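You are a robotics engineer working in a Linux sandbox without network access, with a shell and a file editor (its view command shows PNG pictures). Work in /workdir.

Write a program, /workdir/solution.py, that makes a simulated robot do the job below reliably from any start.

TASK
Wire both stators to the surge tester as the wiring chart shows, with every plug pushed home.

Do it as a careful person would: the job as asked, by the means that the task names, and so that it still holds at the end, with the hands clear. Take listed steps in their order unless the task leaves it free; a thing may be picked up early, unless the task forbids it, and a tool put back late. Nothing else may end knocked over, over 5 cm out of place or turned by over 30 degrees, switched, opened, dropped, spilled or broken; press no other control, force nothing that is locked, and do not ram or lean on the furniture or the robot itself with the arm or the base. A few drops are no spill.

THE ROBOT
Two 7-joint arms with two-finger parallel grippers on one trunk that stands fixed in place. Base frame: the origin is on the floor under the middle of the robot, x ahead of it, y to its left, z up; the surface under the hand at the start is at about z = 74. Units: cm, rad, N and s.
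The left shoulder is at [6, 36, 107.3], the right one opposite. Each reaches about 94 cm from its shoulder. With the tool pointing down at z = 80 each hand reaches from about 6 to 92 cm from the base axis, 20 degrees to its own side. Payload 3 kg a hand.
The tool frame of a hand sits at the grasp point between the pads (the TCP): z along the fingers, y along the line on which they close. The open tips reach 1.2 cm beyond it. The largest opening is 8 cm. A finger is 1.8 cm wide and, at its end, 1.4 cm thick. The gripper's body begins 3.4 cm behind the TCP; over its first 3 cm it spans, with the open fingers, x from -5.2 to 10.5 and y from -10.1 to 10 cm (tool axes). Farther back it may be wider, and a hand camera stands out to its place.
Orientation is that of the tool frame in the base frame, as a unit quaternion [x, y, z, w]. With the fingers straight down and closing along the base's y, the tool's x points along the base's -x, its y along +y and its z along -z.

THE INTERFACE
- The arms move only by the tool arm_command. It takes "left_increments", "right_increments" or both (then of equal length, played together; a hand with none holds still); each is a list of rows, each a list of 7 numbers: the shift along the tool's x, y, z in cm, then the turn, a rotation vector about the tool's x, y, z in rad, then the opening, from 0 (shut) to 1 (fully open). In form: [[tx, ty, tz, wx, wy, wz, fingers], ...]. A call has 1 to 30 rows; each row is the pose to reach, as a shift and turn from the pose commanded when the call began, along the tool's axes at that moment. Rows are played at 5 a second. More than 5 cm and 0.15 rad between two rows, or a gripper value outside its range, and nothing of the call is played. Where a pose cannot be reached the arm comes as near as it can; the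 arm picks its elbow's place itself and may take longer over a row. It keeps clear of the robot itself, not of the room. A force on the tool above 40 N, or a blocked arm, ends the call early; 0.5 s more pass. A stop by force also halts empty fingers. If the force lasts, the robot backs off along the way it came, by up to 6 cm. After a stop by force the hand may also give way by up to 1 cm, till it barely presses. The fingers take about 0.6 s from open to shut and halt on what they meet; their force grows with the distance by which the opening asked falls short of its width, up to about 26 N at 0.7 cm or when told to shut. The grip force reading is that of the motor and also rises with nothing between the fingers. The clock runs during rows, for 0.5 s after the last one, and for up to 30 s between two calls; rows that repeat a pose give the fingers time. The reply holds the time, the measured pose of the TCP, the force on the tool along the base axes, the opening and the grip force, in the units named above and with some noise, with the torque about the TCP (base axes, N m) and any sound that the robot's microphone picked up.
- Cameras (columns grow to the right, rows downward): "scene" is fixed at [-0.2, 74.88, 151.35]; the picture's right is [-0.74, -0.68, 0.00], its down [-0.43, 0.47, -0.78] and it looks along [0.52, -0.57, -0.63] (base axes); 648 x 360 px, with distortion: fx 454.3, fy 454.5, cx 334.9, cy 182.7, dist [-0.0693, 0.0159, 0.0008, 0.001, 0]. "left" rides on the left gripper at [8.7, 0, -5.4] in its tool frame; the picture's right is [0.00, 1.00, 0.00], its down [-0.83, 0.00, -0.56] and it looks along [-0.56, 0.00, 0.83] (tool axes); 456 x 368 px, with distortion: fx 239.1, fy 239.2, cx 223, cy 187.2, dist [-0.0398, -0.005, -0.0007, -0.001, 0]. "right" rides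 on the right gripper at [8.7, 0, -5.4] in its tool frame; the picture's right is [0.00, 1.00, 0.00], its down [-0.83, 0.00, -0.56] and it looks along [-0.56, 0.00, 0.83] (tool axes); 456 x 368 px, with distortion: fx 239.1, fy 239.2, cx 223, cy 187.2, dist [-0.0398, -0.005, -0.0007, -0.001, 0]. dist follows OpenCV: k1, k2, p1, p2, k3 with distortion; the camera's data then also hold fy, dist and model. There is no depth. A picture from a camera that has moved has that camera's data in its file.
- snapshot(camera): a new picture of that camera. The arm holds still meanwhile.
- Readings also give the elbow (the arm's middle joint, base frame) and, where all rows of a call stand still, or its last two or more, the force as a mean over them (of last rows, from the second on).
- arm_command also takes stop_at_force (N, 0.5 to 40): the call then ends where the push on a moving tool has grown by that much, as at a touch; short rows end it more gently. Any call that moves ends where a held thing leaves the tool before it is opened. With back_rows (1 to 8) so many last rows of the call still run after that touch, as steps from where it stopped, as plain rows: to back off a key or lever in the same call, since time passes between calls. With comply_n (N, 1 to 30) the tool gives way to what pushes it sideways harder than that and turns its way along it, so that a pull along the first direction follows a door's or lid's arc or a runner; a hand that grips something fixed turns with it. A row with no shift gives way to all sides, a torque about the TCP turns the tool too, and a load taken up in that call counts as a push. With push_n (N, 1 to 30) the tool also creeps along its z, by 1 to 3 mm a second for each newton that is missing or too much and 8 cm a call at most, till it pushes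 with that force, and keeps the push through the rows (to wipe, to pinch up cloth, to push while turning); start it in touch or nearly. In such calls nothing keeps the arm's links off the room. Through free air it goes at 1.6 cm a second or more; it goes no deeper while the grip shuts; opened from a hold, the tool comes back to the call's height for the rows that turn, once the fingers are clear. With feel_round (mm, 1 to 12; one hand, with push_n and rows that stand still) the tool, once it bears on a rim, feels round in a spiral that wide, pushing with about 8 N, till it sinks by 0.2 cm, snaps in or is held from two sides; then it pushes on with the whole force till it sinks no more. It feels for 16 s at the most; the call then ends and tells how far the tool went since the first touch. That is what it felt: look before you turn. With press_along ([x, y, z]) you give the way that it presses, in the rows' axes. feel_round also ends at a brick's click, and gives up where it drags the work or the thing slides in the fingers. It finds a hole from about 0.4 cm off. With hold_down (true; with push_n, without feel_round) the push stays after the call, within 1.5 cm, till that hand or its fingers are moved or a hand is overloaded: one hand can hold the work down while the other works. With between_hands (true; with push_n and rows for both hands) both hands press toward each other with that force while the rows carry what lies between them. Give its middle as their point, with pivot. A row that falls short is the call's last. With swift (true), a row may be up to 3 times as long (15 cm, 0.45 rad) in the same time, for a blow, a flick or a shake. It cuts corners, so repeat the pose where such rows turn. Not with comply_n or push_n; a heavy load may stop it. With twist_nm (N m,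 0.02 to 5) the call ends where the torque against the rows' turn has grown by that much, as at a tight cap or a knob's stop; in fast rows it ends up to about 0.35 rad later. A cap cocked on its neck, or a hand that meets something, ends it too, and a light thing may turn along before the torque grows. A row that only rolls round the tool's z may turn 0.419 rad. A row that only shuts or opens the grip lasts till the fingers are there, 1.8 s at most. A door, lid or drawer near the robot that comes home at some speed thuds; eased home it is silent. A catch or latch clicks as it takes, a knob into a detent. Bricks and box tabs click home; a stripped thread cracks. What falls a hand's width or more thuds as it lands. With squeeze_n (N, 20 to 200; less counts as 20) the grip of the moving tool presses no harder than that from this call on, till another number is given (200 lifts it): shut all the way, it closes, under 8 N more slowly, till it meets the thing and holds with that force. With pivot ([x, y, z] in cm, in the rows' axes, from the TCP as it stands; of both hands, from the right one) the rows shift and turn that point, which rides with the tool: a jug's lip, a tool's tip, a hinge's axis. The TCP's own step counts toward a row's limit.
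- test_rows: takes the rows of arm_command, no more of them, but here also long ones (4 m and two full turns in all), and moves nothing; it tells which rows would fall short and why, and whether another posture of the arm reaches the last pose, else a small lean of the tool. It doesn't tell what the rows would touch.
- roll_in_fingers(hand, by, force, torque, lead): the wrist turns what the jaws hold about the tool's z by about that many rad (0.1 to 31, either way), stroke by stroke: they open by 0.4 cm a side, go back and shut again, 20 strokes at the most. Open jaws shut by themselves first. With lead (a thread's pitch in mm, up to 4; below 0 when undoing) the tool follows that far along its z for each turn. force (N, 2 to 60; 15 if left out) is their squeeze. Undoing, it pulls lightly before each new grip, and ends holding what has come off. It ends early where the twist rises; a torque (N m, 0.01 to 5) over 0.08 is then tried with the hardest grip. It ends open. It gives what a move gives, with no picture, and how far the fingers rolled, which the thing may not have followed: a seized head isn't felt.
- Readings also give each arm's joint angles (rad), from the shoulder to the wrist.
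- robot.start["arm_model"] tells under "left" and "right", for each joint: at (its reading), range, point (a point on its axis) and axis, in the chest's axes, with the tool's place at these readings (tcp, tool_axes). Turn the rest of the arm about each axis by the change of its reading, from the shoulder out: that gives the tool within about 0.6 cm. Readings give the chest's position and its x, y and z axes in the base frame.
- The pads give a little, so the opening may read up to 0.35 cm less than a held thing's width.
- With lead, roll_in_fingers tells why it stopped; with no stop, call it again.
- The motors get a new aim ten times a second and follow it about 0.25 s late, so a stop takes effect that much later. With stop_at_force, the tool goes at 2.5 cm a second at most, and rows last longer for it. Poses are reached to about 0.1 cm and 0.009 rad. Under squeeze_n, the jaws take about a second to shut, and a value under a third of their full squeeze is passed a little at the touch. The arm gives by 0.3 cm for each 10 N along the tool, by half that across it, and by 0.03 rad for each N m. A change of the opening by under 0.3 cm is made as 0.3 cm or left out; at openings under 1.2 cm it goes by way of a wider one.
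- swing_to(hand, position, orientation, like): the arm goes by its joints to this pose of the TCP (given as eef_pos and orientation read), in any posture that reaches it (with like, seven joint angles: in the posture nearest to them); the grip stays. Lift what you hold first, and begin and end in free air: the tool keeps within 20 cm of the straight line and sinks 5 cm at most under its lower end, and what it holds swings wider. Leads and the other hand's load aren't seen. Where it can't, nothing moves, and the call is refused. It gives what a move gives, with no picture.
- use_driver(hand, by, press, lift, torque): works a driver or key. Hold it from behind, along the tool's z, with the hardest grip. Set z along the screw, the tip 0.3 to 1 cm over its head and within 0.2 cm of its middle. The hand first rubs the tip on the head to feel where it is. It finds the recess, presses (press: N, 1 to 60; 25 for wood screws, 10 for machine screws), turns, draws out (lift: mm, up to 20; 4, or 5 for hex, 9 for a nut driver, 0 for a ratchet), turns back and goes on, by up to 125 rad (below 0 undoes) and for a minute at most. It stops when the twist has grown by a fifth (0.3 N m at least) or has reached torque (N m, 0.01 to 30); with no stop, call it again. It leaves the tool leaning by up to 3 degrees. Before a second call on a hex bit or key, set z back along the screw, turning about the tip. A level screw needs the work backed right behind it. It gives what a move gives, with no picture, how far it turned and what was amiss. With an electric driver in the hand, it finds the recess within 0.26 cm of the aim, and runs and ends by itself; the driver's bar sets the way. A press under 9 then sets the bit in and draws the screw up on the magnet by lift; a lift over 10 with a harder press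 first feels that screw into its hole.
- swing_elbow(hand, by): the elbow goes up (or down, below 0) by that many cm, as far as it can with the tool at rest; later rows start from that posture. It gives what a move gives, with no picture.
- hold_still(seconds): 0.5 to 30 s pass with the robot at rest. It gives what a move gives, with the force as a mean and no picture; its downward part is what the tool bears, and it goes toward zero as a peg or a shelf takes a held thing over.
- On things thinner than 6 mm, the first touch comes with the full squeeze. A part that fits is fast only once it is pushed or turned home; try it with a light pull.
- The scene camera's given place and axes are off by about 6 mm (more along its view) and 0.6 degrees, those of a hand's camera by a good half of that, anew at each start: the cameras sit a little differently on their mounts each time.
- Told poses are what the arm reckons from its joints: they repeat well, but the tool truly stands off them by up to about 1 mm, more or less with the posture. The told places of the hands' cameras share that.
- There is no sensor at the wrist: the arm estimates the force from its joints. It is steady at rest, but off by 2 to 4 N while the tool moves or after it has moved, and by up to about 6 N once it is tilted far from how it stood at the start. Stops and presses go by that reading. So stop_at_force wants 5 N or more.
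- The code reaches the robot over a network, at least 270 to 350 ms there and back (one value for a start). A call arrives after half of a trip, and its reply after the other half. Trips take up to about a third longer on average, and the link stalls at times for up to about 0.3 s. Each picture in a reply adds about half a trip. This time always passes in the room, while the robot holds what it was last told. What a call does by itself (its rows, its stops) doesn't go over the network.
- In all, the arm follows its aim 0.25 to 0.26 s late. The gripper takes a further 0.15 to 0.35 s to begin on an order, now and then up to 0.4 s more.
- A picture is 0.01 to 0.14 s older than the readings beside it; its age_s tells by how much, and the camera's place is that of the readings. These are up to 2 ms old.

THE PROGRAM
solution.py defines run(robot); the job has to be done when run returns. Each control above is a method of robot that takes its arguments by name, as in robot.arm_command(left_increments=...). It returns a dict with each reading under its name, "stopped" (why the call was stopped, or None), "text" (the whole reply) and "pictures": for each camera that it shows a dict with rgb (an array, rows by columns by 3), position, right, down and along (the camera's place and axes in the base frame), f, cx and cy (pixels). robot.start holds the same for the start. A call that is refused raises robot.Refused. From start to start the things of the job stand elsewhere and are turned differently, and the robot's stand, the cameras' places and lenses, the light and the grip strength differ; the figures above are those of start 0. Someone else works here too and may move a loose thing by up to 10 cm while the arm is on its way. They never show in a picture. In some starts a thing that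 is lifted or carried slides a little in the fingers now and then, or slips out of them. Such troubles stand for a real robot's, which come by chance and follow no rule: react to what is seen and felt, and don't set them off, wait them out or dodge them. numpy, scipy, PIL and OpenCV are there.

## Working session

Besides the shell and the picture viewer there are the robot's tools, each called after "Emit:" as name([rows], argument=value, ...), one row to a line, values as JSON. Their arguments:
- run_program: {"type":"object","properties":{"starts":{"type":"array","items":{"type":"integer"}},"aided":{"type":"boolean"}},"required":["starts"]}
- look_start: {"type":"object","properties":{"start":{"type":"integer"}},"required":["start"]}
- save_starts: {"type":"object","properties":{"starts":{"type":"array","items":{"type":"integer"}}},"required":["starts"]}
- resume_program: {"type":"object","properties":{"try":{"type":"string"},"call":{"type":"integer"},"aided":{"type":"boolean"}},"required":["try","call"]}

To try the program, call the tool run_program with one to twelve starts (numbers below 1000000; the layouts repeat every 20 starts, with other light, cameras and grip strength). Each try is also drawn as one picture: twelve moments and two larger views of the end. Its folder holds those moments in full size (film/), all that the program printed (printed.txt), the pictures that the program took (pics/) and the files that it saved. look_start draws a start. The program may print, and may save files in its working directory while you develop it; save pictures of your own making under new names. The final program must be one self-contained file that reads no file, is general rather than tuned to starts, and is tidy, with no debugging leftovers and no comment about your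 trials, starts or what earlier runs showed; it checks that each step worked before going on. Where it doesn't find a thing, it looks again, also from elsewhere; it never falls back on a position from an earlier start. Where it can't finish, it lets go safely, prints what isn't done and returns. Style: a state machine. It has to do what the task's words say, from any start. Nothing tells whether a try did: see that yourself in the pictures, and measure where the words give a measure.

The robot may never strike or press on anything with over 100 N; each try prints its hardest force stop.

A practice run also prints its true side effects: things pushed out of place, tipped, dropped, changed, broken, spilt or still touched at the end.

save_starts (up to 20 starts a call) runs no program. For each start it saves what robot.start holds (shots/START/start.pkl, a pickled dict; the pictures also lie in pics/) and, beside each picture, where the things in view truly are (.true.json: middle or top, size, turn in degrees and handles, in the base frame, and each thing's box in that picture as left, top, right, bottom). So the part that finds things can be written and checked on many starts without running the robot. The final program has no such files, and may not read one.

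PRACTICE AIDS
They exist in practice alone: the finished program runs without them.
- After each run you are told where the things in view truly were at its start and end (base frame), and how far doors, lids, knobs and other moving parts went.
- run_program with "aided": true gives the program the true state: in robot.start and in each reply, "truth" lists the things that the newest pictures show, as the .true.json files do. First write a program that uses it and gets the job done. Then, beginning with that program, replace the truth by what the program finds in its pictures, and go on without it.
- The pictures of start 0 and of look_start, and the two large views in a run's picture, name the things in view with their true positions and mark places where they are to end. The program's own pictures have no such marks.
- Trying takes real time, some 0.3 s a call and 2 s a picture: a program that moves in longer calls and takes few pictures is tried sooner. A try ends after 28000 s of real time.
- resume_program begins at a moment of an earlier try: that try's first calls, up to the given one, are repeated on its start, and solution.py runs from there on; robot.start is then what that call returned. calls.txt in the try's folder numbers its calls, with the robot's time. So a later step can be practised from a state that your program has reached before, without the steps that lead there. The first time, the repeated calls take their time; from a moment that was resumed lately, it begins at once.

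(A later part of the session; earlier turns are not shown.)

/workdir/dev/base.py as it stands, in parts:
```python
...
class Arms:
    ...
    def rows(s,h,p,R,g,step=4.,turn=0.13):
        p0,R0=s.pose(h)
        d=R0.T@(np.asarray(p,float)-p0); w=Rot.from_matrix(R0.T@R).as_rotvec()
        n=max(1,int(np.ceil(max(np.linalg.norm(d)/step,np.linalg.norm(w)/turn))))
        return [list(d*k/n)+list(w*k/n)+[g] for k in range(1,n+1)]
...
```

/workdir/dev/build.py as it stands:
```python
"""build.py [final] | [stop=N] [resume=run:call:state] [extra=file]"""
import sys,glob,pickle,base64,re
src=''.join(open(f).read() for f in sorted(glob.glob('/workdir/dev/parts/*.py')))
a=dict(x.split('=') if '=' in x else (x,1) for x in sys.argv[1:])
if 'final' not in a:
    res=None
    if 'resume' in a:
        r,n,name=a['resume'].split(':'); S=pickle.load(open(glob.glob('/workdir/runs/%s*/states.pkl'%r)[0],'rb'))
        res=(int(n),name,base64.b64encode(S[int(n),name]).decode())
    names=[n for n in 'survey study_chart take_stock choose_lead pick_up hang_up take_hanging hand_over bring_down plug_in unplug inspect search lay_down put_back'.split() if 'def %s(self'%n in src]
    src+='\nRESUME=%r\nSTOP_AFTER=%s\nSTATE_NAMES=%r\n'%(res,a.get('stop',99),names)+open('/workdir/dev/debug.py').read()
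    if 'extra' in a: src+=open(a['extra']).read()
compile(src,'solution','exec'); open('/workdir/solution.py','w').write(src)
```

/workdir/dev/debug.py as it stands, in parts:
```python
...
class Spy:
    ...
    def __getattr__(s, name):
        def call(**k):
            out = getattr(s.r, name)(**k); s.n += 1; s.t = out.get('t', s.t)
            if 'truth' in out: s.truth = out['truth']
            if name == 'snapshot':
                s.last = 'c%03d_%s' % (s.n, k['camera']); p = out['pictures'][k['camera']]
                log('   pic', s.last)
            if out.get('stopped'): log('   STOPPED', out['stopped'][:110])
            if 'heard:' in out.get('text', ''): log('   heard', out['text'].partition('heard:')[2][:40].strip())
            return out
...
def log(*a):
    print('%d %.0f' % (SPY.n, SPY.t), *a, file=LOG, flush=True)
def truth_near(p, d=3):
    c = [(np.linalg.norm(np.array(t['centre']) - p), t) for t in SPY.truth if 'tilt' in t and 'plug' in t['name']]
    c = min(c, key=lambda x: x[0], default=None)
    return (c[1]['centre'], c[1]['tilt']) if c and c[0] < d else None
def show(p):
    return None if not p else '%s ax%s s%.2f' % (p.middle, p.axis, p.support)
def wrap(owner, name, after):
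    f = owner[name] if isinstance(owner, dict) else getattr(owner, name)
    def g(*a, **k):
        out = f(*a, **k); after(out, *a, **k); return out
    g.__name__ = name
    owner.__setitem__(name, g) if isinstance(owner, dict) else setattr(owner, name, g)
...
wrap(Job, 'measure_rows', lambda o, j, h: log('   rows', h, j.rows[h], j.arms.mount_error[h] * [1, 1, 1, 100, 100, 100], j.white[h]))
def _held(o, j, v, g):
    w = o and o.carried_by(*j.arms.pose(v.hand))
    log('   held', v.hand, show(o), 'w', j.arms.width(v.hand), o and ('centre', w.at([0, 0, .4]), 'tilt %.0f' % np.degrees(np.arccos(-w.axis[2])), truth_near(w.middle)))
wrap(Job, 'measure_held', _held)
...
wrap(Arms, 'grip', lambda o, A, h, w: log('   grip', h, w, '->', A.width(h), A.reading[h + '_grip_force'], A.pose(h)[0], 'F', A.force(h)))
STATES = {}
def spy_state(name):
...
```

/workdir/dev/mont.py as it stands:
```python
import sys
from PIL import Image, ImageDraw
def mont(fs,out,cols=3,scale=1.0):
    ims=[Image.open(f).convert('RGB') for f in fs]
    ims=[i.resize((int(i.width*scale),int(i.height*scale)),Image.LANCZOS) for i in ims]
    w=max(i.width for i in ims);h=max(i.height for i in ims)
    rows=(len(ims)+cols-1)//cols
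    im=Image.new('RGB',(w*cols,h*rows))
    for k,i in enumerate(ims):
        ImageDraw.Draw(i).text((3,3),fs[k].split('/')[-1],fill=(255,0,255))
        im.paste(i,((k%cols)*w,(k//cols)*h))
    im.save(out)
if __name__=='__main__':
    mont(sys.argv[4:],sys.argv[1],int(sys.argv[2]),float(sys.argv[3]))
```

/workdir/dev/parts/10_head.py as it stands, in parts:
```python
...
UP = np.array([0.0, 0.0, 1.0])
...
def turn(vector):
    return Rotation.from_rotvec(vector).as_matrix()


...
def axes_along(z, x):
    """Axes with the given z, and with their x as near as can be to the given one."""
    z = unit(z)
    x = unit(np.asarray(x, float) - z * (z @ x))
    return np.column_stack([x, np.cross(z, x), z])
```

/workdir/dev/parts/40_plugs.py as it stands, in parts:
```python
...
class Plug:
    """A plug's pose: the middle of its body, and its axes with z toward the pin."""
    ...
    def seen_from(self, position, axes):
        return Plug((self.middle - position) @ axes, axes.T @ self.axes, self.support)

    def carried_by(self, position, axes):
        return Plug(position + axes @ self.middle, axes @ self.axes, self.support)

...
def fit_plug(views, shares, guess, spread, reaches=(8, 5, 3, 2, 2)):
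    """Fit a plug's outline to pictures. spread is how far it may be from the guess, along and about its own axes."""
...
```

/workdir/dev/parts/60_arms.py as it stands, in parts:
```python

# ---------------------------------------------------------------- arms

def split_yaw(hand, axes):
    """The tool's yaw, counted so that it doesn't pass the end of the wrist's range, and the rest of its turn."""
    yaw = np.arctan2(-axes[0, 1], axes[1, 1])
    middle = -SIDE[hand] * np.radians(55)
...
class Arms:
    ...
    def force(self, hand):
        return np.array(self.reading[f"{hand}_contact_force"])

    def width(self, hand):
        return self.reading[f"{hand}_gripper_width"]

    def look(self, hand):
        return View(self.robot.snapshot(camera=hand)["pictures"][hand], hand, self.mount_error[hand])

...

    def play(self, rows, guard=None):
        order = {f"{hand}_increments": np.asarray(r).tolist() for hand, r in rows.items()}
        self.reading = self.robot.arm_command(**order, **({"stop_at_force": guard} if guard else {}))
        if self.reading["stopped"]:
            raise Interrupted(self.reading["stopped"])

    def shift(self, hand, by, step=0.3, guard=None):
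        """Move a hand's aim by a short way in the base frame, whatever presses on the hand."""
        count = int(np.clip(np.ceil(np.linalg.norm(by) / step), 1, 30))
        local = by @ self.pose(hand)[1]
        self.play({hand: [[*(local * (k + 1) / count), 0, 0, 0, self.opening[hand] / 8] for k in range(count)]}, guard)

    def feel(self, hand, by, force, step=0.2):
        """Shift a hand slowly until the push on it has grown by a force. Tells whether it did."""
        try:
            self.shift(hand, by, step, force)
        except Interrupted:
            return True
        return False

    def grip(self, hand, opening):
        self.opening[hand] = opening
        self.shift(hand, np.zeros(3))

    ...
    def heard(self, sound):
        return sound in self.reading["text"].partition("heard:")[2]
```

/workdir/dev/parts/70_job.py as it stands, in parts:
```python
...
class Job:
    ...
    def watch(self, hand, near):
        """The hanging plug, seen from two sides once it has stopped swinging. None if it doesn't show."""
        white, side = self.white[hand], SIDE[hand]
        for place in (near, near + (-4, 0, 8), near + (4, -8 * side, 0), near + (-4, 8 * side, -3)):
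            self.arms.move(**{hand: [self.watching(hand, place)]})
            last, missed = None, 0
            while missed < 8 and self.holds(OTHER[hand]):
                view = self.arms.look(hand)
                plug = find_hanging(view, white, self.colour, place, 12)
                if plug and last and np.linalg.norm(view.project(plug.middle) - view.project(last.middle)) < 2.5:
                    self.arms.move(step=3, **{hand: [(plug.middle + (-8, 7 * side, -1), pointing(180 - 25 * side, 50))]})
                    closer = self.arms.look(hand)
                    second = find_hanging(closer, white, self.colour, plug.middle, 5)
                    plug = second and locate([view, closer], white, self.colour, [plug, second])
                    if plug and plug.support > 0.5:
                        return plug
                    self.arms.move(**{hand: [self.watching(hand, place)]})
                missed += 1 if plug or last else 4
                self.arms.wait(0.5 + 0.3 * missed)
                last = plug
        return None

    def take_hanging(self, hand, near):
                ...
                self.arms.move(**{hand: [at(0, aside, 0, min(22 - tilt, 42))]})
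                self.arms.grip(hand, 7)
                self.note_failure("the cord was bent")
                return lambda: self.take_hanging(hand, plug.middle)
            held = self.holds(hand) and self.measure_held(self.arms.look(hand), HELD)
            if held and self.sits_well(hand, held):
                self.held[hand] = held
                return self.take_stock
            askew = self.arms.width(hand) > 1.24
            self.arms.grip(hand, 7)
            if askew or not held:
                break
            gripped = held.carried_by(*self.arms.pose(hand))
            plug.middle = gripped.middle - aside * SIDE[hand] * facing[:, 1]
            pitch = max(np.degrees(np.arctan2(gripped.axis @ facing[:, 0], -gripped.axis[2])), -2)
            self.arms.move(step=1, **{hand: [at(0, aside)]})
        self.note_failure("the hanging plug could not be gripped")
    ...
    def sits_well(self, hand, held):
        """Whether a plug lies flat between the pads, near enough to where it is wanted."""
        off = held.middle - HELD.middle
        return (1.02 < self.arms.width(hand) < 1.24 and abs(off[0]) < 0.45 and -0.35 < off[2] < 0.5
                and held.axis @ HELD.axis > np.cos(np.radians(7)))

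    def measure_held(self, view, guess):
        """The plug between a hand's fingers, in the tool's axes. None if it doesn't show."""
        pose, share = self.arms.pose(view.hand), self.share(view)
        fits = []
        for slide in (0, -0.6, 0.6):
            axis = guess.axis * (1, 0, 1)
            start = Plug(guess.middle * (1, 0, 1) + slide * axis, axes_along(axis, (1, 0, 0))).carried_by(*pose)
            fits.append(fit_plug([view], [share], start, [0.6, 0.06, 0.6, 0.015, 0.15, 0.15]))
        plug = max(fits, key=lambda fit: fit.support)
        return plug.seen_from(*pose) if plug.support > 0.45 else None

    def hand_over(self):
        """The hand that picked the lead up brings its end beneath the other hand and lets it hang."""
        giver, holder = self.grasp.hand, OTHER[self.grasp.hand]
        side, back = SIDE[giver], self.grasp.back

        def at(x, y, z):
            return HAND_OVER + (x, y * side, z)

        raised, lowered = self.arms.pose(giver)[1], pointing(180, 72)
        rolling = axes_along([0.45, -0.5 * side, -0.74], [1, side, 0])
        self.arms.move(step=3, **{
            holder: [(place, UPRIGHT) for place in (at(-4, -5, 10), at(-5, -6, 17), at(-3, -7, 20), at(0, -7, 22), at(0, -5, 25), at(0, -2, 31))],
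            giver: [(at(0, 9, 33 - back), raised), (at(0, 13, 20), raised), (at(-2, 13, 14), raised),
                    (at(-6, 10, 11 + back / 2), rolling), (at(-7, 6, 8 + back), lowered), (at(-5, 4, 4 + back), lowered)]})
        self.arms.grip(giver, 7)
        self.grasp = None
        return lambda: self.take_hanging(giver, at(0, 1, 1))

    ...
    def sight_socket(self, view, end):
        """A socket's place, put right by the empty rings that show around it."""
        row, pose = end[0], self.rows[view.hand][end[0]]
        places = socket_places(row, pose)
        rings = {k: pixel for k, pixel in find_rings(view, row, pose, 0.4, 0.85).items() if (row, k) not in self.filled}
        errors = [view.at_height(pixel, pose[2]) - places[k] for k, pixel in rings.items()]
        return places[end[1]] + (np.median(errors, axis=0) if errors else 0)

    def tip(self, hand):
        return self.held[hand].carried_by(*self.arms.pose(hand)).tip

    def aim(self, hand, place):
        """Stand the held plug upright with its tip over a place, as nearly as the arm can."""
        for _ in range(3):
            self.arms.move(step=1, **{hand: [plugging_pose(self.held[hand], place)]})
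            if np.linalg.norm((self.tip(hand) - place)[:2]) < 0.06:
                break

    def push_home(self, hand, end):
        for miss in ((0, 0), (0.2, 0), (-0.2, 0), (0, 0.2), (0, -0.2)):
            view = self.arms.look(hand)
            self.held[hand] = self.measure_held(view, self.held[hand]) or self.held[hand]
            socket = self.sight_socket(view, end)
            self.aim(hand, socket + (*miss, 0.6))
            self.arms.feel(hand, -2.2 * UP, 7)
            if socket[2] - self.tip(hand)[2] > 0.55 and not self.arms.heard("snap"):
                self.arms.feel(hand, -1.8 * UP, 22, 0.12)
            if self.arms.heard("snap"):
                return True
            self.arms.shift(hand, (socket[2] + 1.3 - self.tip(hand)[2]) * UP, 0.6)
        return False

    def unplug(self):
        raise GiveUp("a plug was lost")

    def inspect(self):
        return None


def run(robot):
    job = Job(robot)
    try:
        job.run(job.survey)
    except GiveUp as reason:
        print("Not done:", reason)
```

View /tmp/m.png

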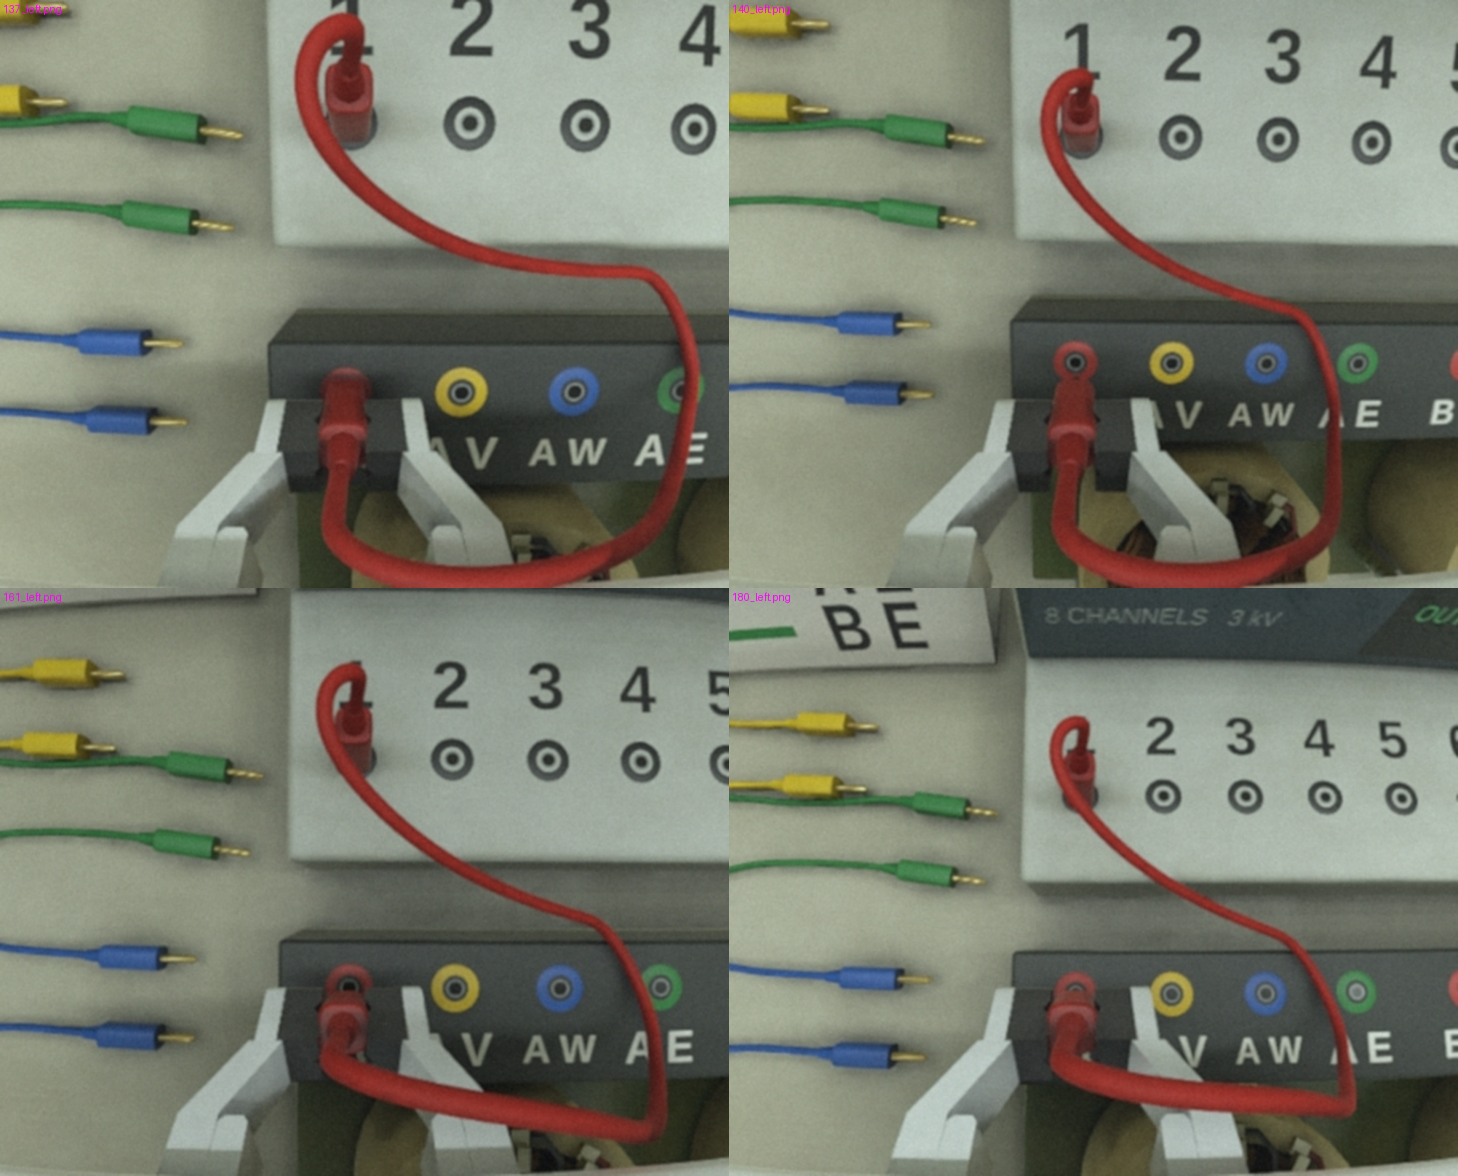

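```bash
cd /workdir; python3 - <<'E'
import re
p='dev/parts/60_arms.py'; s=open(p).read()
s=s.replace('''    def play(self, rows, guard=None):
        order = {f"{hand}_increments": np.asarray(r).tolist() for hand, r in rows.items()}
        self.reading = self.robot.arm_command(**order, **({"stop_at_force": guard} if guard else {}))
''','''    def play(self, rows, guard=None, **manner):
        order = {f"{hand}_increments": np.asarray(r).tolist() for hand, r in rows.items()}
        self.reading = self.robot.arm_command(**order, **manner, **({"stop_at_force": guard} if guard else {}))
''')
s=s.replace('''    def grip(self, hand, opening):''','''    def press(self, hand, force, seconds):
        """Press straight down with a force, giving way to the sides."""
        self.play({hand: [[0, 0, 0, 0, 0, 0, self.opening[hand] / 8]] * round(5 * seconds)},
                  push_n=force, comply_n=3, press_along=(-UP @ self.pose(hand)[1]).tolist())

    def ease(self, hand):
        """Take the hand's aim back up by as much as the arm gives under its push."""
        self.shift(hand, max(self.force(hand)[2], 0) / ARM_STIFFNESS * UP)

    def grip(self, hand, opening):''')
s=s.replace('''# ---------------------------------------------------------------- arms
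''','''# ---------------------------------------------------------------- arms

ARM_STIFFNESS = 36.0

''')
open(p,'w').write(s)
p='dev/parts/70_job.py'; s=open(p).read()
a=s.index('    def measure_held(self'); b=s.index('    def hand_over(self')
s=s[:a]+'''    def measure_held(self, view, guess, tip_height=None):
        """The plug between a hand's fingers, in the tool's axes. None if it doesn't show.

        tip_height is where the pin's tip is known to be, from a touch."""
        pose, share = self.arms.pose(view.hand), self.share(view)
        fits = []
        for slide, pivot in ((0, 0), (-0.6, 0), (0.6, 0), (0, -0.15), (0, 0.15), (0, -0.3), (0, 0.3)):
            axis = turn([0, pivot, 0]) @ (guess.axis * (1, 0, 1))
            start = Plug(guess.middle * (1, 0, 1) + slide * axis, axes_along(axis, (1, 0, 0))).carried_by(*pose)
            if tip_height is not None:
                start.middle += (tip_height - start.tip[2]) * UP
            fits.append(fit_plug([view], [share], start, [0.6, 0.06, 0.6 if tip_height is None else 0.02, 0.015, 0.15, 0.15]))
        plug = max(fits, key=lambda fit: fit.support)
        return plug.seen_from(*pose) if plug.support > 0.45 else None

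'''+s[b:]
a=s.index('    def push_home(self'); b=s.index('    def unplug(self')
s=s[:a]+'''    def push_home(self, hand, end):
        """Put the held plug into the socket beneath it and push it home. Tells whether it snapped in."""
        view = self.arms.look(hand)
        self.held[hand] = self.measure_held(view, self.held[hand]) or self.held[hand]
        socket = self.sight_socket(view, end)
        for miss in ((0, 0), (0, 0), (0.2, 0), (-0.2, 0), (0, 0.2), (0, -0.2), (0.35, 0), (-0.35, 0)):
            self.aim(hand, socket + (0.06 + miss[0], miss[1], 0.6))
            self.arms.feel(hand, -1.9 * UP, 7, 0.14)
            touch, snapped = self.tip(hand)[2], False
            self.arms.press(hand, 12, 1.2)
            entered = self.tip(hand)[2] < socket[2] - 0.6
            for _ in range(3 if entered else 0):
                snapped |= self.arms.heard("snap")
                height = self.tip(hand)[2]
                self.arms.press(hand, 23, 1.6)
                snapped |= self.arms.heard("snap")
                if height - self.tip(hand)[2] < 0.08:
                    break
            self.arms.ease(hand)
            if snapped:
                return True
            self.arms.shift(hand, (socket[2] + 1.3 - self.tip(hand)[2]) * UP, 0.5)
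            known = None if entered else self.tip(hand)[2] - touch + socket[2]
            self.held[hand] = self.measure_held(self.arms.look(hand), self.held[hand], known) or self.held[hand]
        return False

'''+s[b:]
s=s.replace("if plug and plug.support > 0.5:\n                        return plug","if plug and plug.support > 0.8 - 0.05 * missed:\n                        return plug")
s=s.replace("askew = self.arms.width(hand) > 1.24","askew = self.arms.width(hand) > 1.21").replace("1.02 < self.arms.width(hand) < 1.24","1.02 < self.arms.width(hand) <= 1.21")
open(p,'w').write(s)
p='dev/debug.py'; s=open(p).read()
s=s.replace("def _held(o, j, v, g):","def _held(o, j, v, g, z=None):").replace("'w', j.arms.width(v.hand), o and","'w', j.arms.width(v.hand), 'pinned' if z else '', o and")
s=s.replace("STATES = {}","wrap(Arms, 'press', lambda o, A, h, f, s: log('   press', f, 'tip', JOB.tip(h) - getattr(SPY, 'socket', 0), 'F', A.force(h), truth_near(JOB.tip(h), 5)))\nSTATES = {}")
s=s.replace("log('   STOPPED', out['stopped'][:110])","log('   STOPPED', out['stopped'][:70].replace('the force on the tool changed by as much', 'feel'))").replace("[:40].strip())","[:40].strip().split('\\n')[0])")
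open(p,'w').write(s)
E
grep -h "located" runs/013_start*/log.txt | cut -c1-170; python3 dev/build.py
```

```text
46 87    located [58.61  2.06 99.52] ax[ 0.   -0.05 -1.  ] s0.87 ('centre', array([58.61,  2.05, 99.12]), 'tilt 3', ([58.5, 2.0, 99.2], 2))
63 115    located [ 58.98   2.06 101.49] ax[-0.12  0.4  -0.91] s0.95 ('centre', array([ 58.93,   2.22, 101.13]), 'tilt 25', ([59.0, 2.2, 101.2], 24))
102 196    located [57.42 -2.31 99.91] ax[-0.02  0.03 -1.  ] s0.91 ('centre', array([57.41, -2.3 , 99.51]), 'tilt 2', ([57.4, -2.3, 99.6], 2))
117 221    located [ 59.41  -1.79 102.08] ax[ 0.15 -0.38 -0.91] s0.91 ('centre', array([ 59.47,  -1.94, 101.72]), 'tilt 24', ([59.4, -2.0, 101.7], 24))
161 308    located [ 58.1    2.64 100.04] ax[-0.   -0.05 -1.  ] s0.91 ('centre', array([58.1 ,  2.62, 99.64]), 'tilt 3', ([58.2, 2.6, 99.5], 3))
179 337    located [ 58.98   2.22 102.08] ax[-0.15  0.46 -0.87] s0.94 ('centre', array([ 58.92,   2.41, 101.73]), 'tilt 29', ([58.9, 2.3, 101.8], 29))
46 91    located [58.45  1.49 99.75] ax[ 0.05 -0.03 -1.  ] s0.81 ('centre', array([58.47,  1.47, 99.35]), 'tilt 3', ([58.6, 1.7, 99.1], 3))
64 122    located [ 58.97   1.93 101.24] ax[-0.13  0.4  -0.91] s0.90 ('centre', array([ 58.92,   2.09, 100.88]), 'tilt 25', ([58.9, 2.1, 100.9], 24))
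46 88    located [ 57.19  -1.56 100.02] ax[-0.01  0.03 -1.  ] s0.81 ('centre', array([57.19, -1.55, 99.62]), 'tilt 2', ([57.3, -1.7, 99.6], 3))
62 114    located [ 59.57  -1.71 101.79] ax[ 0.16 -0.37 -0.92] s0.85 ('centre', array([ 59.63,  -1.85, 101.42]), 'tilt 24', ([59.6, -1.9, 101.4], 23))
46 92    located [58.19  1.19 99.92] ax[ 0.07  0.   -1.  ] s0.73 ('centre', array([58.21,  1.19, 99.52]), 'tilt 4', ([58.5, 1.5, 99.1], 3))
69 123    located [58.56  1.62 99.69] ax[ 0.03 -0.04 -1.  ] s0.68 ('centre', array([58.57,  1.6 , 99.29]), 'tilt 3', ([58.7, 1.7, 99.1], 3))
86 152    located [ 59.1    1.76 101.  ] ax[-0.15  0.43 -0.89] s0.78 ('centre', array([ 59.04,   1.93, 100.64]), 'tilt 27', ([59.0, 2.0, 100.8], 24))
139 252    located [ 58.27   2.41 100.41] ax[ 0.09  0.02 -1.  ] s0.72 ('centre', array([ 58.3 ,   2.41, 100.01]), 'tilt 5', ([58.7, 2.8, 99.6], 3))
152 270    located [58.72  2.96 99.92] ax[-0.   -0.05 -1.  ] s0.80 ('centre', array([58.72,  2.94, 99.52]), 'tilt 3', ([58.7, 2.9, 99.6], 3))
169 299    located [ 59.06   2.17 102.11] ax[-0.15  0.46 -0.87] s0.81 ('centre', array([ 59.  ,   2.35, 101.76]), 'tilt 29', ([59.0, 2.3, 101.8], 27))
```

Emit:
run_program(starts=[0,9,5,4], aided=true)

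```text
start 0: the program ran to its end; ended at 666 s after 371 calls; force stops 0; side effects: surge plug5a is still touched; surge plug5b is still touched; picture: runs/015_start0/film.png
truly, at the start (base frame, cm): red test lead middle [33.2, 33.9, 74.3]; red plug middle [36.8, 22.9, 74.6], turned 128.0 degrees; red plug middle [40.3, 24.7, 74.6], turned 133.0 degrees; red test lead middle [56.0, -35.0, 74.3]; red plug middle [54.0, -23.6, 74.6], turned 92.0 degrees; red plug middle [58.1, -23.6, 74.6], turned 93.0 degrees; yellow test lead middle [49.2, -39.1, 74.3]; yellow plug middle [46.7, -27.8, 74.6], turned 154.0 degrees; yellow plug middle [49.7, -27.5, 74.6], turned 97.0 degrees; yellow test lead middle [63.1, 32.5, 74.3]; yellow plug middle [61.3, 21.0, 74.6], turned 96.0 degrees; yellow plug middle [65.3, 21.1, 74.6], turned 88.0 degrees; blue test lead middle [72.8, -32.7, 74.3]; blue plug middle [68.2, -22.0, 74.6], turned 97.0 degrees; blue plug middle [72.1, -21.1, 74.6], turned 108.0 degrees; blue test lead middle [47.6, 33.0, 74.3]
truly, at the end (base frame, cm): red test lead middle [59.4, 1.6, 82.8]; red plug middle [51.1, -3.6, 81.1], turned 90.0 degrees; red plug middle [59.0, 9.5, 80.4], turned -70.0 degrees; red test lead middle [56.1, 9.3, 81.6]; red plug middle [59.1, 13.3, 80.1], turned 94.0 degrees; red plug middle [51.0, 12.8, 81.1], turned -92.0 degrees; yellow test lead middle [49.2, -39.1, 74.3]; yellow plug middle [46.7, -27.8, 74.6], turned 154.0 degrees; yellow plug middle [49.7, -27.5, 74.6], turned 97.0 degrees; yellow test lead middle [52.0, 9.7, 83.2]; yellow plug middle [51.0, 9.0, 81.1], turned -90.0 degrees; yellow plug middle [59.1, 5.7, 80.4], turned 88.0 degrees; blue test lead middle [72.8, -32.7,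 74.3]; blue plug middle [68.2, -22.0, 74.6], turned 97.0 degrees; blue plug middle [72.1, -21.1, 74.6], turned 108.0 degrees; blue test lead middle [60.9, 10.6, 90.2]
Not done: a plug would not go in
filled 6 real 1097

start 9: the program ran to its end; ended at 389 s after 211 calls; force stops 0; side effects: surge plug3a is still touched; surge lead yellow1 is still touched; picture: runs/015_start9/film.png
truly, at the start (base frame, cm): red test lead middle [56.1, 32.8, 74.3]; red plug middle [54.3, 21.3, 74.6], turned 93.0 degrees; red plug middle [58.3, 21.4, 74.6], turned 95.0 degrees; red test lead middle [69.2, -42.1, 74.6]; red plug middle [67.4, -30.3, 74.6], turned -117.0 degrees; red plug middle [72.6, -31.0, 74.6], turned -100.0 degrees; yellow test lead middle [64.5, -42.1, 74.3]; yellow plug middle [60.6, -31.2, 74.6], turned 108.0 degrees; yellow plug middle [64.5, -30.5, 74.6], turned 94.0 degrees; yellow test lead middle [81.3, 28.3, 74.3]; yellow plug middle [76.6, 17.7, 74.6], turned 81.0 degrees; yellow plug middle [80.5, 16.7, 74.6], turned 73.0 degrees; blue test lead middle [71.8, -40.1, 74.6]; blue plug middle [78.0, -30.6, 74.6], turned -39.0 degrees; blue plug middle [79.9, -31.9, 74.6], turned -27.0 degrees; blue test lead middle [62.3, 30.9, 74.3]
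truly, at the end (base frame, cm): red test lead middle [67.3, 4.1, 82.2]; red plug middle [65.4, 8.9, 81.1], turned -90.0 degrees; red plug middle [72.9, 8.4, 80.1], turned 92.0 degrees; red test lead middle [69.2, -42.1, 74.6]; red plug middle [67.4, -30.3, 74.6], turned -117.0 degrees; red plug middle [72.6, -31.0, 74.6], turned -100.0 degrees; yellow test lead middle [64.5, -42.1, 74.3]; yellow plug middle [60.6, -31.2, 74.6], turned 108.0 degrees; yellow plug middle [64.5, -30.5, 74.6], turned 94.0 degrees; yellow test lead middle [66.7, 5.2, 84.1]; yellow plug middle [65.0, 5.2, 84.0], turned -90.0 degrees; yellow plug middle [73.3, 0.8, 80.1], turned 92.0 degrees; blue test lead middle [71.8, -40.1, 74.6]; blue plug middle [78.0, -30.6, 74.6], turned -39.0 degrees; blue plug middle [79.9, -31.9, 74.6], turned -27.0 degrees; blue test lead middle [62.3, 30.9, 74.3]
Not done: a plug would not go in
filled 3 real 598

start 5: the program ran to its end; ended at 1279 s after 713 calls; force stops 1, the hardest at 40 N; side effects: surge plug3a is still touched; surge plug3b is still touched; picture: runs/015_start5/film.png
truly, at the start (base frame, cm): red test lead middle [48.9, 32.6, 74.3]; red plug middle [44.0, 22.1, 74.6], turned 76.0 degrees; red plug middle [47.9, 21.1, 74.6], turned 79.0 degrees; red test lead middle [68.0, -39.1, 74.3]; red plug middle [64.0, -28.3, 74.6], turned 103.0 degrees; red plug middle [68.0, -27.6, 74.6], turned 103.0 degrees; yellow test lead middle [59.7, -32.8, 74.3]; yellow plug middle [55.9, -21.8, 74.6], turned 105.0 degrees; yellow plug middle [59.8, -21.2, 74.6], turned 95.0 degrees; yellow test lead middle [73.5, 33.3, 74.4]; yellow plug middle [75.5, 21.9, 74.6], turned -161.0 degrees; yellow plug middle [79.4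, 23.3, 74.6], turned -161.0 degrees; blue test lead middle [77.9, -38.3, 74.3]; blue plug middle [73.0, -27.8, 74.6], turned 98.0 degrees; blue plug middle [76.9, -26.8, 74.6], turned 110.0 degrees; blue test lead middle [63.6, 32.0, 74.3]
truly, at the end (base frame, cm): red test lead middle [60.0, 6.4, 83.0]; red plug middle [68.8, 9.0, 80.1], turned -90.0 degrees; red plug middle [60.3, -2.5, 81.1], turned 92.0 degrees; red test lead middle [67.2, 17.9, 84.3]; red plug middle [60.4, 13.9, 81.1], turned 94.0 degrees; red plug middle [69.0, 12.8, 80.1], turned -90.0 degrees; yellow test lead middle [61.0, 2.6, 82.1]; yellow plug middle [68.7, 5.3, 80.1], turned -89.0 degrees; yellow plug middle [60.3, 10.1, 81.1], turned 87.0 degrees; yellow test lead middle [70.8, -10.4, 91.3]; yellow plug middle [66.5, -21.5, 92.1], turned 90.0 degrees; yellow plug middle [68.2, 1.5, 82.9], turned -90.0 degrees; blue test lead middle [59.4, -1.0, 83.0]; blue plug middle [68.3, -2.3, 80.1], turned -90.0 degrees; blue plug middle [60.4, 6.3, 81.1], turned 89.0 degrees; blue test lead middle [60.5, -3.1, 84.1]
Not done: a plug would not go in
filled 12 real 2512

start 4: the program ran to its end; ended at 756 s after 408 calls; force stops 0; side effects: surge plug5b is still touched; picture: runs/015_start4/film.png
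truly, at the start (base frame, cm): red test lead middle [46.1, 33.2, 74.3]; red plug middle [41.1, 22.7, 74.6], turned 76.0 degrees; red plug middle [45.0, 21.7, 74.6], turned 78.0 degrees; red test lead middle [60.1, -38.8, 74.4]; red plug middle [58.8, -27.7, 74.6], turned 49.0 degrees; red plug middle [60.8, -27.1, 74.6], turned 20.0 degrees; yellow test lead middle [54.0, -33.8, 74.3]; yellow plug middle [51.7, -22.4, 74.6], turned 99.0 degrees; yellow plug middle [55.7, -22.3, 74.6], turned 87.0 degrees; yellow test lead middle [69.3, 40.0, 74.3]; yellow plug middle [66.6, 28.7, 74.6], turned 88.0 degrees; yellow plug middle [70.6, 28.4, 74.6], turned 83.0 degrees; blue test lead middle [64.9, -40.0, 74.4]; blue plug middle [67.2, -28.6, 74.6], turned 23.0 degrees; blue plug middle [70.4, -30.1, 74.6], turned 114.0 degrees; blue test lead middle [53.8, 35.7, 74.3]
truly, at the end (base frame, cm): red test lead middle [58.0, 9.1, 82.1]; red plug middle [55.4, 13.5, 81.1], turned -92.0 degrees; red plug middle [64.1, 13.3, 80.1], turned 93.0 degrees; red test lead middle [60.1, -38.8, 74.4]; red plug middle [58.8, -27.7, 74.6], turned 49.0 degrees; red plug middle [60.8, -27.1, 74.6], turned 20.0 degrees; yellow test lead middle [56.3, 3.4, 81.9]; yellow plug middle [64.1, 5.7, 80.1], turned -90.0 degrees; yellow plug middle [55.4, 9.7, 81.1], turned 90.0 degrees; yellow test lead middle [55.2, 1.4, 83.8]; yellow plug middle [64.0, 1.9, 80.1], turned -90.0 degrees; yellow plug middle [55.3, -6.7, 81.1], turned 91.0 degrees; blue test lead middle [64.9, -40.0, 74.4]; blue plug middle [67.2, -28.6, 74.6], turned 23.0 degrees; blue plug middle [70.4, -30.1, 74.6], turned 114.0 degrees; blue test lead middle [61.9, 5.5, 83.8]
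Not done: a plug would not go in
filled 7 real 1269
```

```bash
cd /workdir; cat > dev/brief.sh <<'E'
#!/bin/bash
# brief.sh run  -> only states, failures and presses
grep -E "STATE (pick_up|plug_in)|FAILURE|GIVEUP|press|heard|STOPPED.*(over|left it|blocked)|Traceback|Error" /workdir/runs/$1*/log.txt | cut -c1-${2:-140}
E
chmod +x dev/brief.sh; dev/brief.sh 015_start0; echo; dev/brief.sh 015_start9
```

```text
33 60 STATE pick_up (0, 0, 'red') right back 0.3 cost 0.0 [ 58.09 -24.21  75.35] z [ 0.  0. -1.]
71 128 STATE plug_in (0, 0, 'red')
76 138    press 12 tip [ 0.23 -0.03 -1.16] F [-2.5  2.7 12.1] ([59.1, 13.3, 80.7], 2)
77 140    heard snap
77 140    press 23 tip [ 0.17 -0.04 -1.82] F [-5.5  3.2 22.8] ([59.1, 13.3, 80.1], 1)
78 143    press 23 tip [ 0.16 -0.01 -1.83] F [-2.9  2.3 21.9] ([59.1, 13.3, 80.1], 1)
81 150 STATE plug_in (0, 0, 'red')
88 160    press 12 tip [-0.01  0.07  0.25] F [ 1.   3.4 12.9] ([50.8, 12.8, 82.1], 5)
94 169    press 12 tip [0.07 0.   0.22] F [-1.  -0.6 11.4] ([50.7, 12.8, 82.4], 6)
102 180    press 12 tip [ 0.31  0.02 -0.75] F [ 0.  -0.8  9.3] ([51.0, 12.8, 81.7], 1)
103 182    heard snap
103 182    press 23 tip [ 0.29  0.07 -1.35] F [-0.2 -2.4 22.2] ([51.0, 12.9, 81.1], 0)
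104 184    press 23 tip [ 0.29  0.07 -1.36] F [-0.2 -2.3 22.2] ([51.0, 12.9, 81.1], 0)
110 196 STATE pick_up (1, 4, 'red') left back 0.3 cost 0.0 [36.53 23.46 75.35] z [ 0.  0. -1.]
150 268 STATE plug_in (1, 4, 'red')
155 277    press 12 tip [ 0.09  0.03 -1.45] F [-5.6  1.7 10.5] ([59.2, 9.5, 80.8], 3)
156 279    press 23 tip [ 0.11  0.02 -1.62] F [-3.1  2.3 22.6] ([59.1, 9.5, 80.6], 2)
157 282    press 23 tip [ 0.12  0.01 -1.63] F [-3.2  2.  22.6] ([59.1, 9.5, 80.6], 2)
163 292    press 12 tip [ 0.05  0.01 -1.33] F [-3.5  4.1 10.6] ([59.1, 9.5, 80.8], 2)
164 295    press 23 tip [ 0.06  0.   -1.59] F [-3.7  3.9 21.8] ([59.1, 9.5, 80.5], 2)
165 297    press 23 tip [ 0.02  0.02 -1.76] F [-2.9  2.3 23.5] ([59.1, 9.5, 80.3], 1)
166 300    press 23 tip [ 0.02  0.02 -1.76] F [-2.9  2.4 23.6] ([59.1, 9.5, 80.3], 1)
173 310    press 12 tip [ 0.27  0.01 -0.16] F [-4.6  2.4 11.5] ([59.4, 9.5, 81.9], 1)
179 320    press 12 tip [-0.01  0.01 -1.36] F [ 0.   2.7 12.5] ([59.0, 9.5, 80.6], 0)
180 322    heard snap
180 322    press 23 tip [-0.    0.01 -1.89] F [-2.8  1.9 20.6] ([59.0, 9.5, 80.3], 2)
181 325    press 23 tip [-0.    0.01 -1.91] F [-3.5  2.7 23.3] ([59.0, 9.5, 80.3], 2)
184 332 STATE plug_in (1, 4, 'red')
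189 341    press 12 tip [ 0.08 -0.04 -1.35] F [ 1.7 -1.5 12. ] ([51.2, -3.5, 81.6], 2)
190 344    heard snap
190 344    press 23 tip [ 0.07 -0.05 -1.88] F [ 0.9 -1.  21.4] ([51.2, -3.5, 81.1], 1)
191 346    press 23 tip [ 0.07 -0.04 -1.88] F [ 0.4 -1.4 24.1] ([51.2, -3.5, 81.1], 1)
197 357 STATE pick_up (2, 1, 'yellow') left back 0.3 cost 1.1 [61.32 21.84 75.51] z [ 0.05 -0.2  -0.98]
241 438 STATE plug_in (2, 1, 'yellow')
246 448    press 12 tip [ 0.11 -0.09 -1.23] F [ 3.1 -2.1  9.7] ([59.1, 5.7, 80.7], 1)
247 450    press 23 tip [ 0.12 -0.05 -1.65] F [ 2.5 -0.2 20.4] ([59.1, 5.7, 80.3], 1)
248 452    heard snap
248 452    press 23 tip [ 0.16 -0.04 -1.65] F [ 1.3 -0.9 23.2] ([59.1, 5.7, 80.3], 2)
251 460 STATE plug_in (2, 1, 'yellow')
258 471    press 12 tip [ 0.16  0.05 -1.07] F [-0.2  3.1  6.1] ([51.1, 9.0, 81.8], 2)
259 473    heard snap
259 473    press 23 tip [ 0.11  0.03 -1.74] F [-2.3  3.4 21.8] ([51.1, 9.0, 81.1], 1)
260 476    press 23 tip [ 0.12  0.01 -1.75] F [-2.4  3.6 24.2] ([51.1, 9.0, 81.1], 1)
266 486 STATE pick_up (4, 2, 'blue') left back 0.3 cost 0.0 [45.93 22.19 75.35] z [ 0.  0. -1.]
304 555 STATE plug_in (4, 2, 'blue')
309 564    press 12 tip [ 0.03 -0.02 -0.82] F [-0.3  1.3 11. ] None
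310 566    press 23 tip [ 0.01 -0.02 -1.49] F [-0.4  1.7 20.6] None
311 569    press 23 tip [-0.   -0.02 -1.5 ] F [-0.7  1.  22.9] None
319 581    press 12 tip [ 0.04  0.03 -1.25] F [ 1.6  0.4 10.7] None
320 584    press 23 tip [ 0.    0.03 -1.5 ] F [ 2.3 -0.1 20.3] None
321 586    press 23 tip [ 0.    0.04 -1.5 ] F [ 1.6 -0.7 23.2] None
327 596    press 12 tip [ 0.22 -0.02 -0.25] F [-0.4 -1.5 11.7] None
333 605    press 12 tip [-0.19 -0.03 -0.72] F [-1.7 -0.8  6.7] None
334 607    press 23 tip [-0.14 -0.03 -1.67] F [ 1.  -1.  20.6] None
335 609    press 23 tip [-0.13 -0.03 -1.7 ] F [ 0.6 -1.3 22.4] None
343 621    press 12 tip [ 0.04  0.03 -0.82] F [ 2.  -0.5  8.4] None
344 623    press 23 tip [ 0.08  0.04 -1.35] F [ 0.9 -0.7 21.8] None
345 626    press 23 tip [ 0.08  0.02 -1.39] F [ 1.  -0.9 23.4] None
351 636    press 12 tip [ 0.03 -0.   -1.23] F [-1.3  2.4 12.7] None
352 639    press 23 tip [ 0.04 -0.01 -1.43] F [-2.4  0.3 21.7] None
353 641    press 23 tip [ 0.05 -0.   -1.48] F [-0.6  1.6 22.9] None
360 651    press 12 tip [ 0.34 -0.04 -0.23] F [-0.2  0.9 11.5] None
368 662    press 12 tip [-0.4   0.07 -0.12] F [ 0.1 -0.6 11.4] None
371 665 GIVEUP a plug would not go in

33 64 STATE pick_up (0, 0, 'red') left back 0.3 cost 0.0 [54.42 21.96 75.35] z [ 0.  0. -1.]
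70 132 STATE plug_in (0, 0, 'red')
77 144    press 12 tip [ 0.05 -0.04 -1.07] F [-3.4 -3.6 10.3] ([72.8, 8.4, 80.7], 2)
78 147    heard snap
78 147    press 23 tip [ 0.12 -0.01 -1.63] F [-4.9 -2.7 22.5] ([72.9, 8.4, 80.1], 1)
79 149    press 23 tip [ 0.12 -0.02 -1.63] F [-2.7 -1.6 23.1] ([72.9, 8.4, 80.1], 1)
82 156 STATE plug_in (0, 0, 'red')
87 167    press 12 tip [ 0.09 -0.   -1.25] F [-2.   2.5 10.5] ([65.4, 8.9, 81.6], 1)
88 169    heard snap
88 169    press 23 tip [ 0.09  0.   -1.74] F [-4.3  2.  23.1] ([65.4, 8.9, 81.1], 1)
89 172    press 23 tip [ 0.1   0.02 -1.73] F [-4.   1.9 23.1] ([65.4, 8.9, 81.1], 1)
95 183 STATE pick_up (2, 1, 'yellow') left back 0.3 cost 0.2 [76.87 18.42 75.51] z [-0.05 -0.2  -0.98]
137 260 STATE plug_in (2, 1, 'yellow')
143 272    press 12 tip [ 0.06 -0.04 -1.39] F [-3.1  0.   8.7] ([73.3, 0.8, 80.7], 1)
144 275    heard snap
144 275    press 23 tip [ 0.06  0.03 -1.97] F [-2.7 -1.3 21.2] ([73.3, 0.8, 80.1], 1)
145 277    press 23 tip [ 0.07  0.03 -1.97] F [-1.1 -1.1 23.8] ([73.3, 0.8, 80.1], 0)
148 285 STATE plug_in (2, 1, 'yellow')
154 295    press 12 tip [ 0.19 -0.01 -0.73] F [-2.2  0.8 11.5] ([65.6, 5.1, 82.3], 6)
155 298    press 23 tip [ 0.2  -0.02 -0.99] F [-3.   1.1 22.7] ([65.6, 5.1, 82.1], 6)
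156 300    press 23 tip [ 0.2  -0.02 -1.  ] F [-3.   1.1 22.6] ([65.6, 5.1, 82.1], 6)
162 310    press 12 tip [ 0.22 -0.02 -0.9 ] F [-0.2  0.8  9. ] ([65.6, 5.1, 82.3], 5)
163 312    press 23 tip [ 0.19 -0.03 -1.18] F [-4.6  2.2 22.5] ([65.5, 5.0, 82.0], 4)
164 315    press 23 tip [ 0.2  -0.04 -1.21] F [-4.3  1.  24. ] ([65.5, 5.0, 81.9], 4)
170 325    press 12 tip [ 0.11 -0.03 -0.69] F [-2.  -0.7  4.5] ([65.5, 5.1, 82.4], 3)
171 328    press 23 tip [ 0.14 -0.02 -1.2 ] F [-3.2  0.9 21. ] ([65.5, 5.1, 81.9], 4)
172 330    press 23 tip [ 0.14 -0.03 -1.24] F [-3.2  1.1 21.6] ([65.5, 5.1, 81.8], 4)
178 340    press 12 tip [ 0.05 -0.06 -1.18] F [ 2.  -1.3  4.8] ([65.4, 5.1, 81.9], 2)
179 342    press 23 tip [ 0.04 -0.05 -1.47] F [-2.   0.8 21.5] ([65.4, 5.0, 81.6], 2)
180 345    press 23 tip [ 0.04 -0.05 -1.47] F [-2.3  1.1 21.6] ([65.4, 5.0, 81.6], 2)
186 355    press 12 tip [ 0.17  0.14 -0.06] F [-1.2  0.2 10.7] ([65.5, 5.3, 82.8], 14)
194 366    press 12 tip [ 0.18 -0.14 -0.05] F [-1.3  0.9 11.3] ([65.5, 5.0, 82.9], 10)
201 376    press 12 tip [ 0.43 -0.08 -0.11] F [-2.7  1.6 11.2] ([65.8, 5.1, 82.9], 3)
208 386    press 12 tip [-0.31 -0.04 -0.02] F [-3.  -0.4 10.3] ([65.0, 5.1, 82.9], 3)
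211 388 GIVEUP a plug would not go in
```

```bash
cd /workdir; awk '$1>=150 && $1<=184' runs/015_start0/log.txt | grep -v "STOPPED\|pic " | cut -c1-200; ls runs/015_start0/pics/*.png | wc -l; grep -c "pic c" runs/015_start0/log.txt
cat > dev/pics.py <<'E'
"""pics.py RUN out cols scale call... : montage of the pictures taken at these log call numbers (nearest)"""
import sys,glob,re
sys.path.insert(0,'/workdir/dev')
from mont import mont
def table(run):
    d=glob.glob('/workdir/runs/%s*'%run)[0]
    names=re.findall(r'pic c(\d+)_(\w+)',open(d+'/log.txt').read())
    fs=sorted(glob.glob(d+'/pics/*.png'),key=lambda f:int(f.split('/')[-1].split('_')[0]))
    fs=fs[len(fs)-len(names):]
    return {int(n):f for (n,h),f in zip(names,fs)}
if __name__=='__main__':
    t=table(sys.argv[1]); fs=[t[min(t,key=lambda k:abs(k-int(c)))] for c in sys.argv[5:]]
    print(fs); mont(fs,sys.argv[2],int(sys.argv[3]),float(sys.argv[4]))
E
python3 dev/pics.py 015_start0 /tmp/m.png 3 1.2 152 160 169 186 243 306
```

```text
150 268 STATE plug_in (1, 4, 'red')
152 270    held left [-0.22 -0.02  1.34] ax[-0.38 -0.    0.92] s0.90 w 1.13  ('centre', array([58.98,  9.48, 82.92]), 'tilt 1', ([59.0, 9.5, 83.2], 2))
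152 270    socket ('tester', 1) [ 0.   -0.04  0.  ]
154 275    feel left [-0.  -0.  -1.9] True at [58.79  9.53 82.81] other [ 56.56 -13.38  93.01] F [-1.5  1.6  0.1] [ 2.8 -0.2  0.3] tip [ 0.02  0.04 -0.71] ([59.1, 9.5, 81.5], 2)
155 277    press 12 tip [ 0.09  0.03 -1.45] F [-5.6  1.7 10.5] ([59.2, 9.5, 80.8], 3)
156 279    press 23 tip [ 0.11  0.02 -1.62] F [-3.1  2.3 22.6] ([59.1, 9.5, 80.6], 2)
157 282    press 23 tip [ 0.12  0.01 -1.63] F [-3.2  2.  22.6] ([59.1, 9.5, 80.6], 2)
158 283    shift [0.   0.   0.63] tip [ 0.1   0.03 -1.64] F [-0.5  0.1 10. ] ([59.1, 9.5, 80.6], 2)
159 285    shift [0.   0.   2.94] tip [-0.04  0.15  0.79] F [-1.2  0.5  1.1] ([59.1, 9.6, 83.0], 1)
160 285    held left [-0.18  0.01  1.19] ax[-0.38 -0.    0.93] s0.85 w 1.13  ('centre', array([59.02,  9.61, 82.74]), 'tilt 0', ([59.1, 9.6, 83.0], 1))
162 290    feel left [-0.  -0.  -1.9] True at [58.83  9.52 82.6 ] other [ 56.56 -13.39  93.01] F [-2.5  2.1  2.1] [ 3.  -0.2 -0.1] tip [ 0.04  0.03 -0.77] ([59.2, 9.5, 81.3], 2)
163 292    press 12 tip [ 0.05  0.01 -1.33] F [-3.5  4.1 10.6] ([59.1, 9.5, 80.8], 2)
164 295    press 23 tip [ 0.06  0.   -1.59] F [-3.7  3.9 21.8] ([59.1, 9.5, 80.5], 2)
165 297    press 23 tip [ 0.02  0.02 -1.76] F [-2.9  2.3 23.5] ([59.1, 9.5, 80.3], 1)
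166 300    press 23 tip [ 0.02  0.02 -1.76] F [-2.9  2.4 23.6] ([59.1, 9.5, 80.3], 1)
167 301    shift [0.   0.   0.66] tip [-0.06  0.03 -1.77] F [-0.1 -0.3  9. ] ([59.1, 9.5, 80.3], 1)
168 303    shift [0.   0.   3.07] tip [-0.12  0.23  0.83] F [-2.1 -0.2 -0.9] ([59.0, 9.7, 82.9], 1)
169 303    held left [-0.15  0.03  1.17] ax[-0.37 -0.    0.93] s0.85 w 1.13  ('centre', array([58.98,  9.66, 82.65]), 'tilt 1', ([59.0, 9.7, 82.9], 1))
172 308    feel left [-0.  -0.  -1.9] True at [59.07  9.53 83.18] other [ 56.56 -13.38  93.01] F [-2.2  0.5  1.1] [2.8 0.5 0. ] tip [ 0.27  0.02 -0.16] ([59.4, 9.5, 81.9], 1)
173 310    press 12 tip [ 0.27  0.01 -0.16] F [-4.6  2.4 11.5] ([59.4, 9.5, 81.9], 1)
174 311    shift [0.   0.   0.32] tip [ 0.28  0.01 -0.16] F [-2.   1.2  5.3] ([59.4, 9.5, 81.9], 1)
175 313    shift [0.   0.   1.46] tip [0.22 0.05 1.02] F [-0.9  0.8  0.5] ([59.4, 9.5, 83.1], 1)
176 313    held left [-0.07  0.04  1.08] ax[-0.37 -0.01  0.93] s0.84 w 1.13 pinned ('centre', array([59.34,  9.52, 82.92]), 'tilt 1', ([59.4, 9.5, 83.1], 1))
178 318    feel left [-0.  -0.  -1.9] True at [58.69  9.54 82.47] other [ 56.56 -13.38  93.01] F [-2.7  2.1 -1.7] [2.7 0.6 0. ] tip [-0.    0.01 -0.75] ([59.0, 9.5, 81.2], 0)
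179 320    press 12 tip [-0.01  0.01 -1.36] F [ 0.   2.7 12.5] ([59.0, 9.5, 80.6], 0)
180 322    heard snap
180 322    press 23 tip [-0.    0.01 -1.89] F [-2.8  1.9 20.6] ([59.0, 9.5, 80.3], 2)
181 325    press 23 tip [-0.    0.01 -1.91] F [-3.5  2.7 23.3] ([59.0, 9.5, 80.3], 2)
182 326    shift [0.   0.   0.65] tip [-0.01  0.01 -1.91] F [-0.9 -0.4 10.5] ([59.0, 9.5, 80.3], 2)
183 328    grip left 2.4 -> 2.34 0.1 [58.58  9.41 81.38] F [-1.6 -3.  -1.2]
184 332 STATE take_stock (1, 4, 'red')
184 332 STATE plug_in (1, 4, 'red')
104
101
['/workdir/runs/015_start0/pics/183_left.png', '/workdir/runs/015_start0/pics/192_left.png', '/workdir/runs/015_start0/pics/202_left.png', '/workdir/runs/015_start0/pics/221_right.png', '/workdir/runs/015_start0/pics/283_right.png', '/workdir/runs/015_start0/pics/350_right.png']
```

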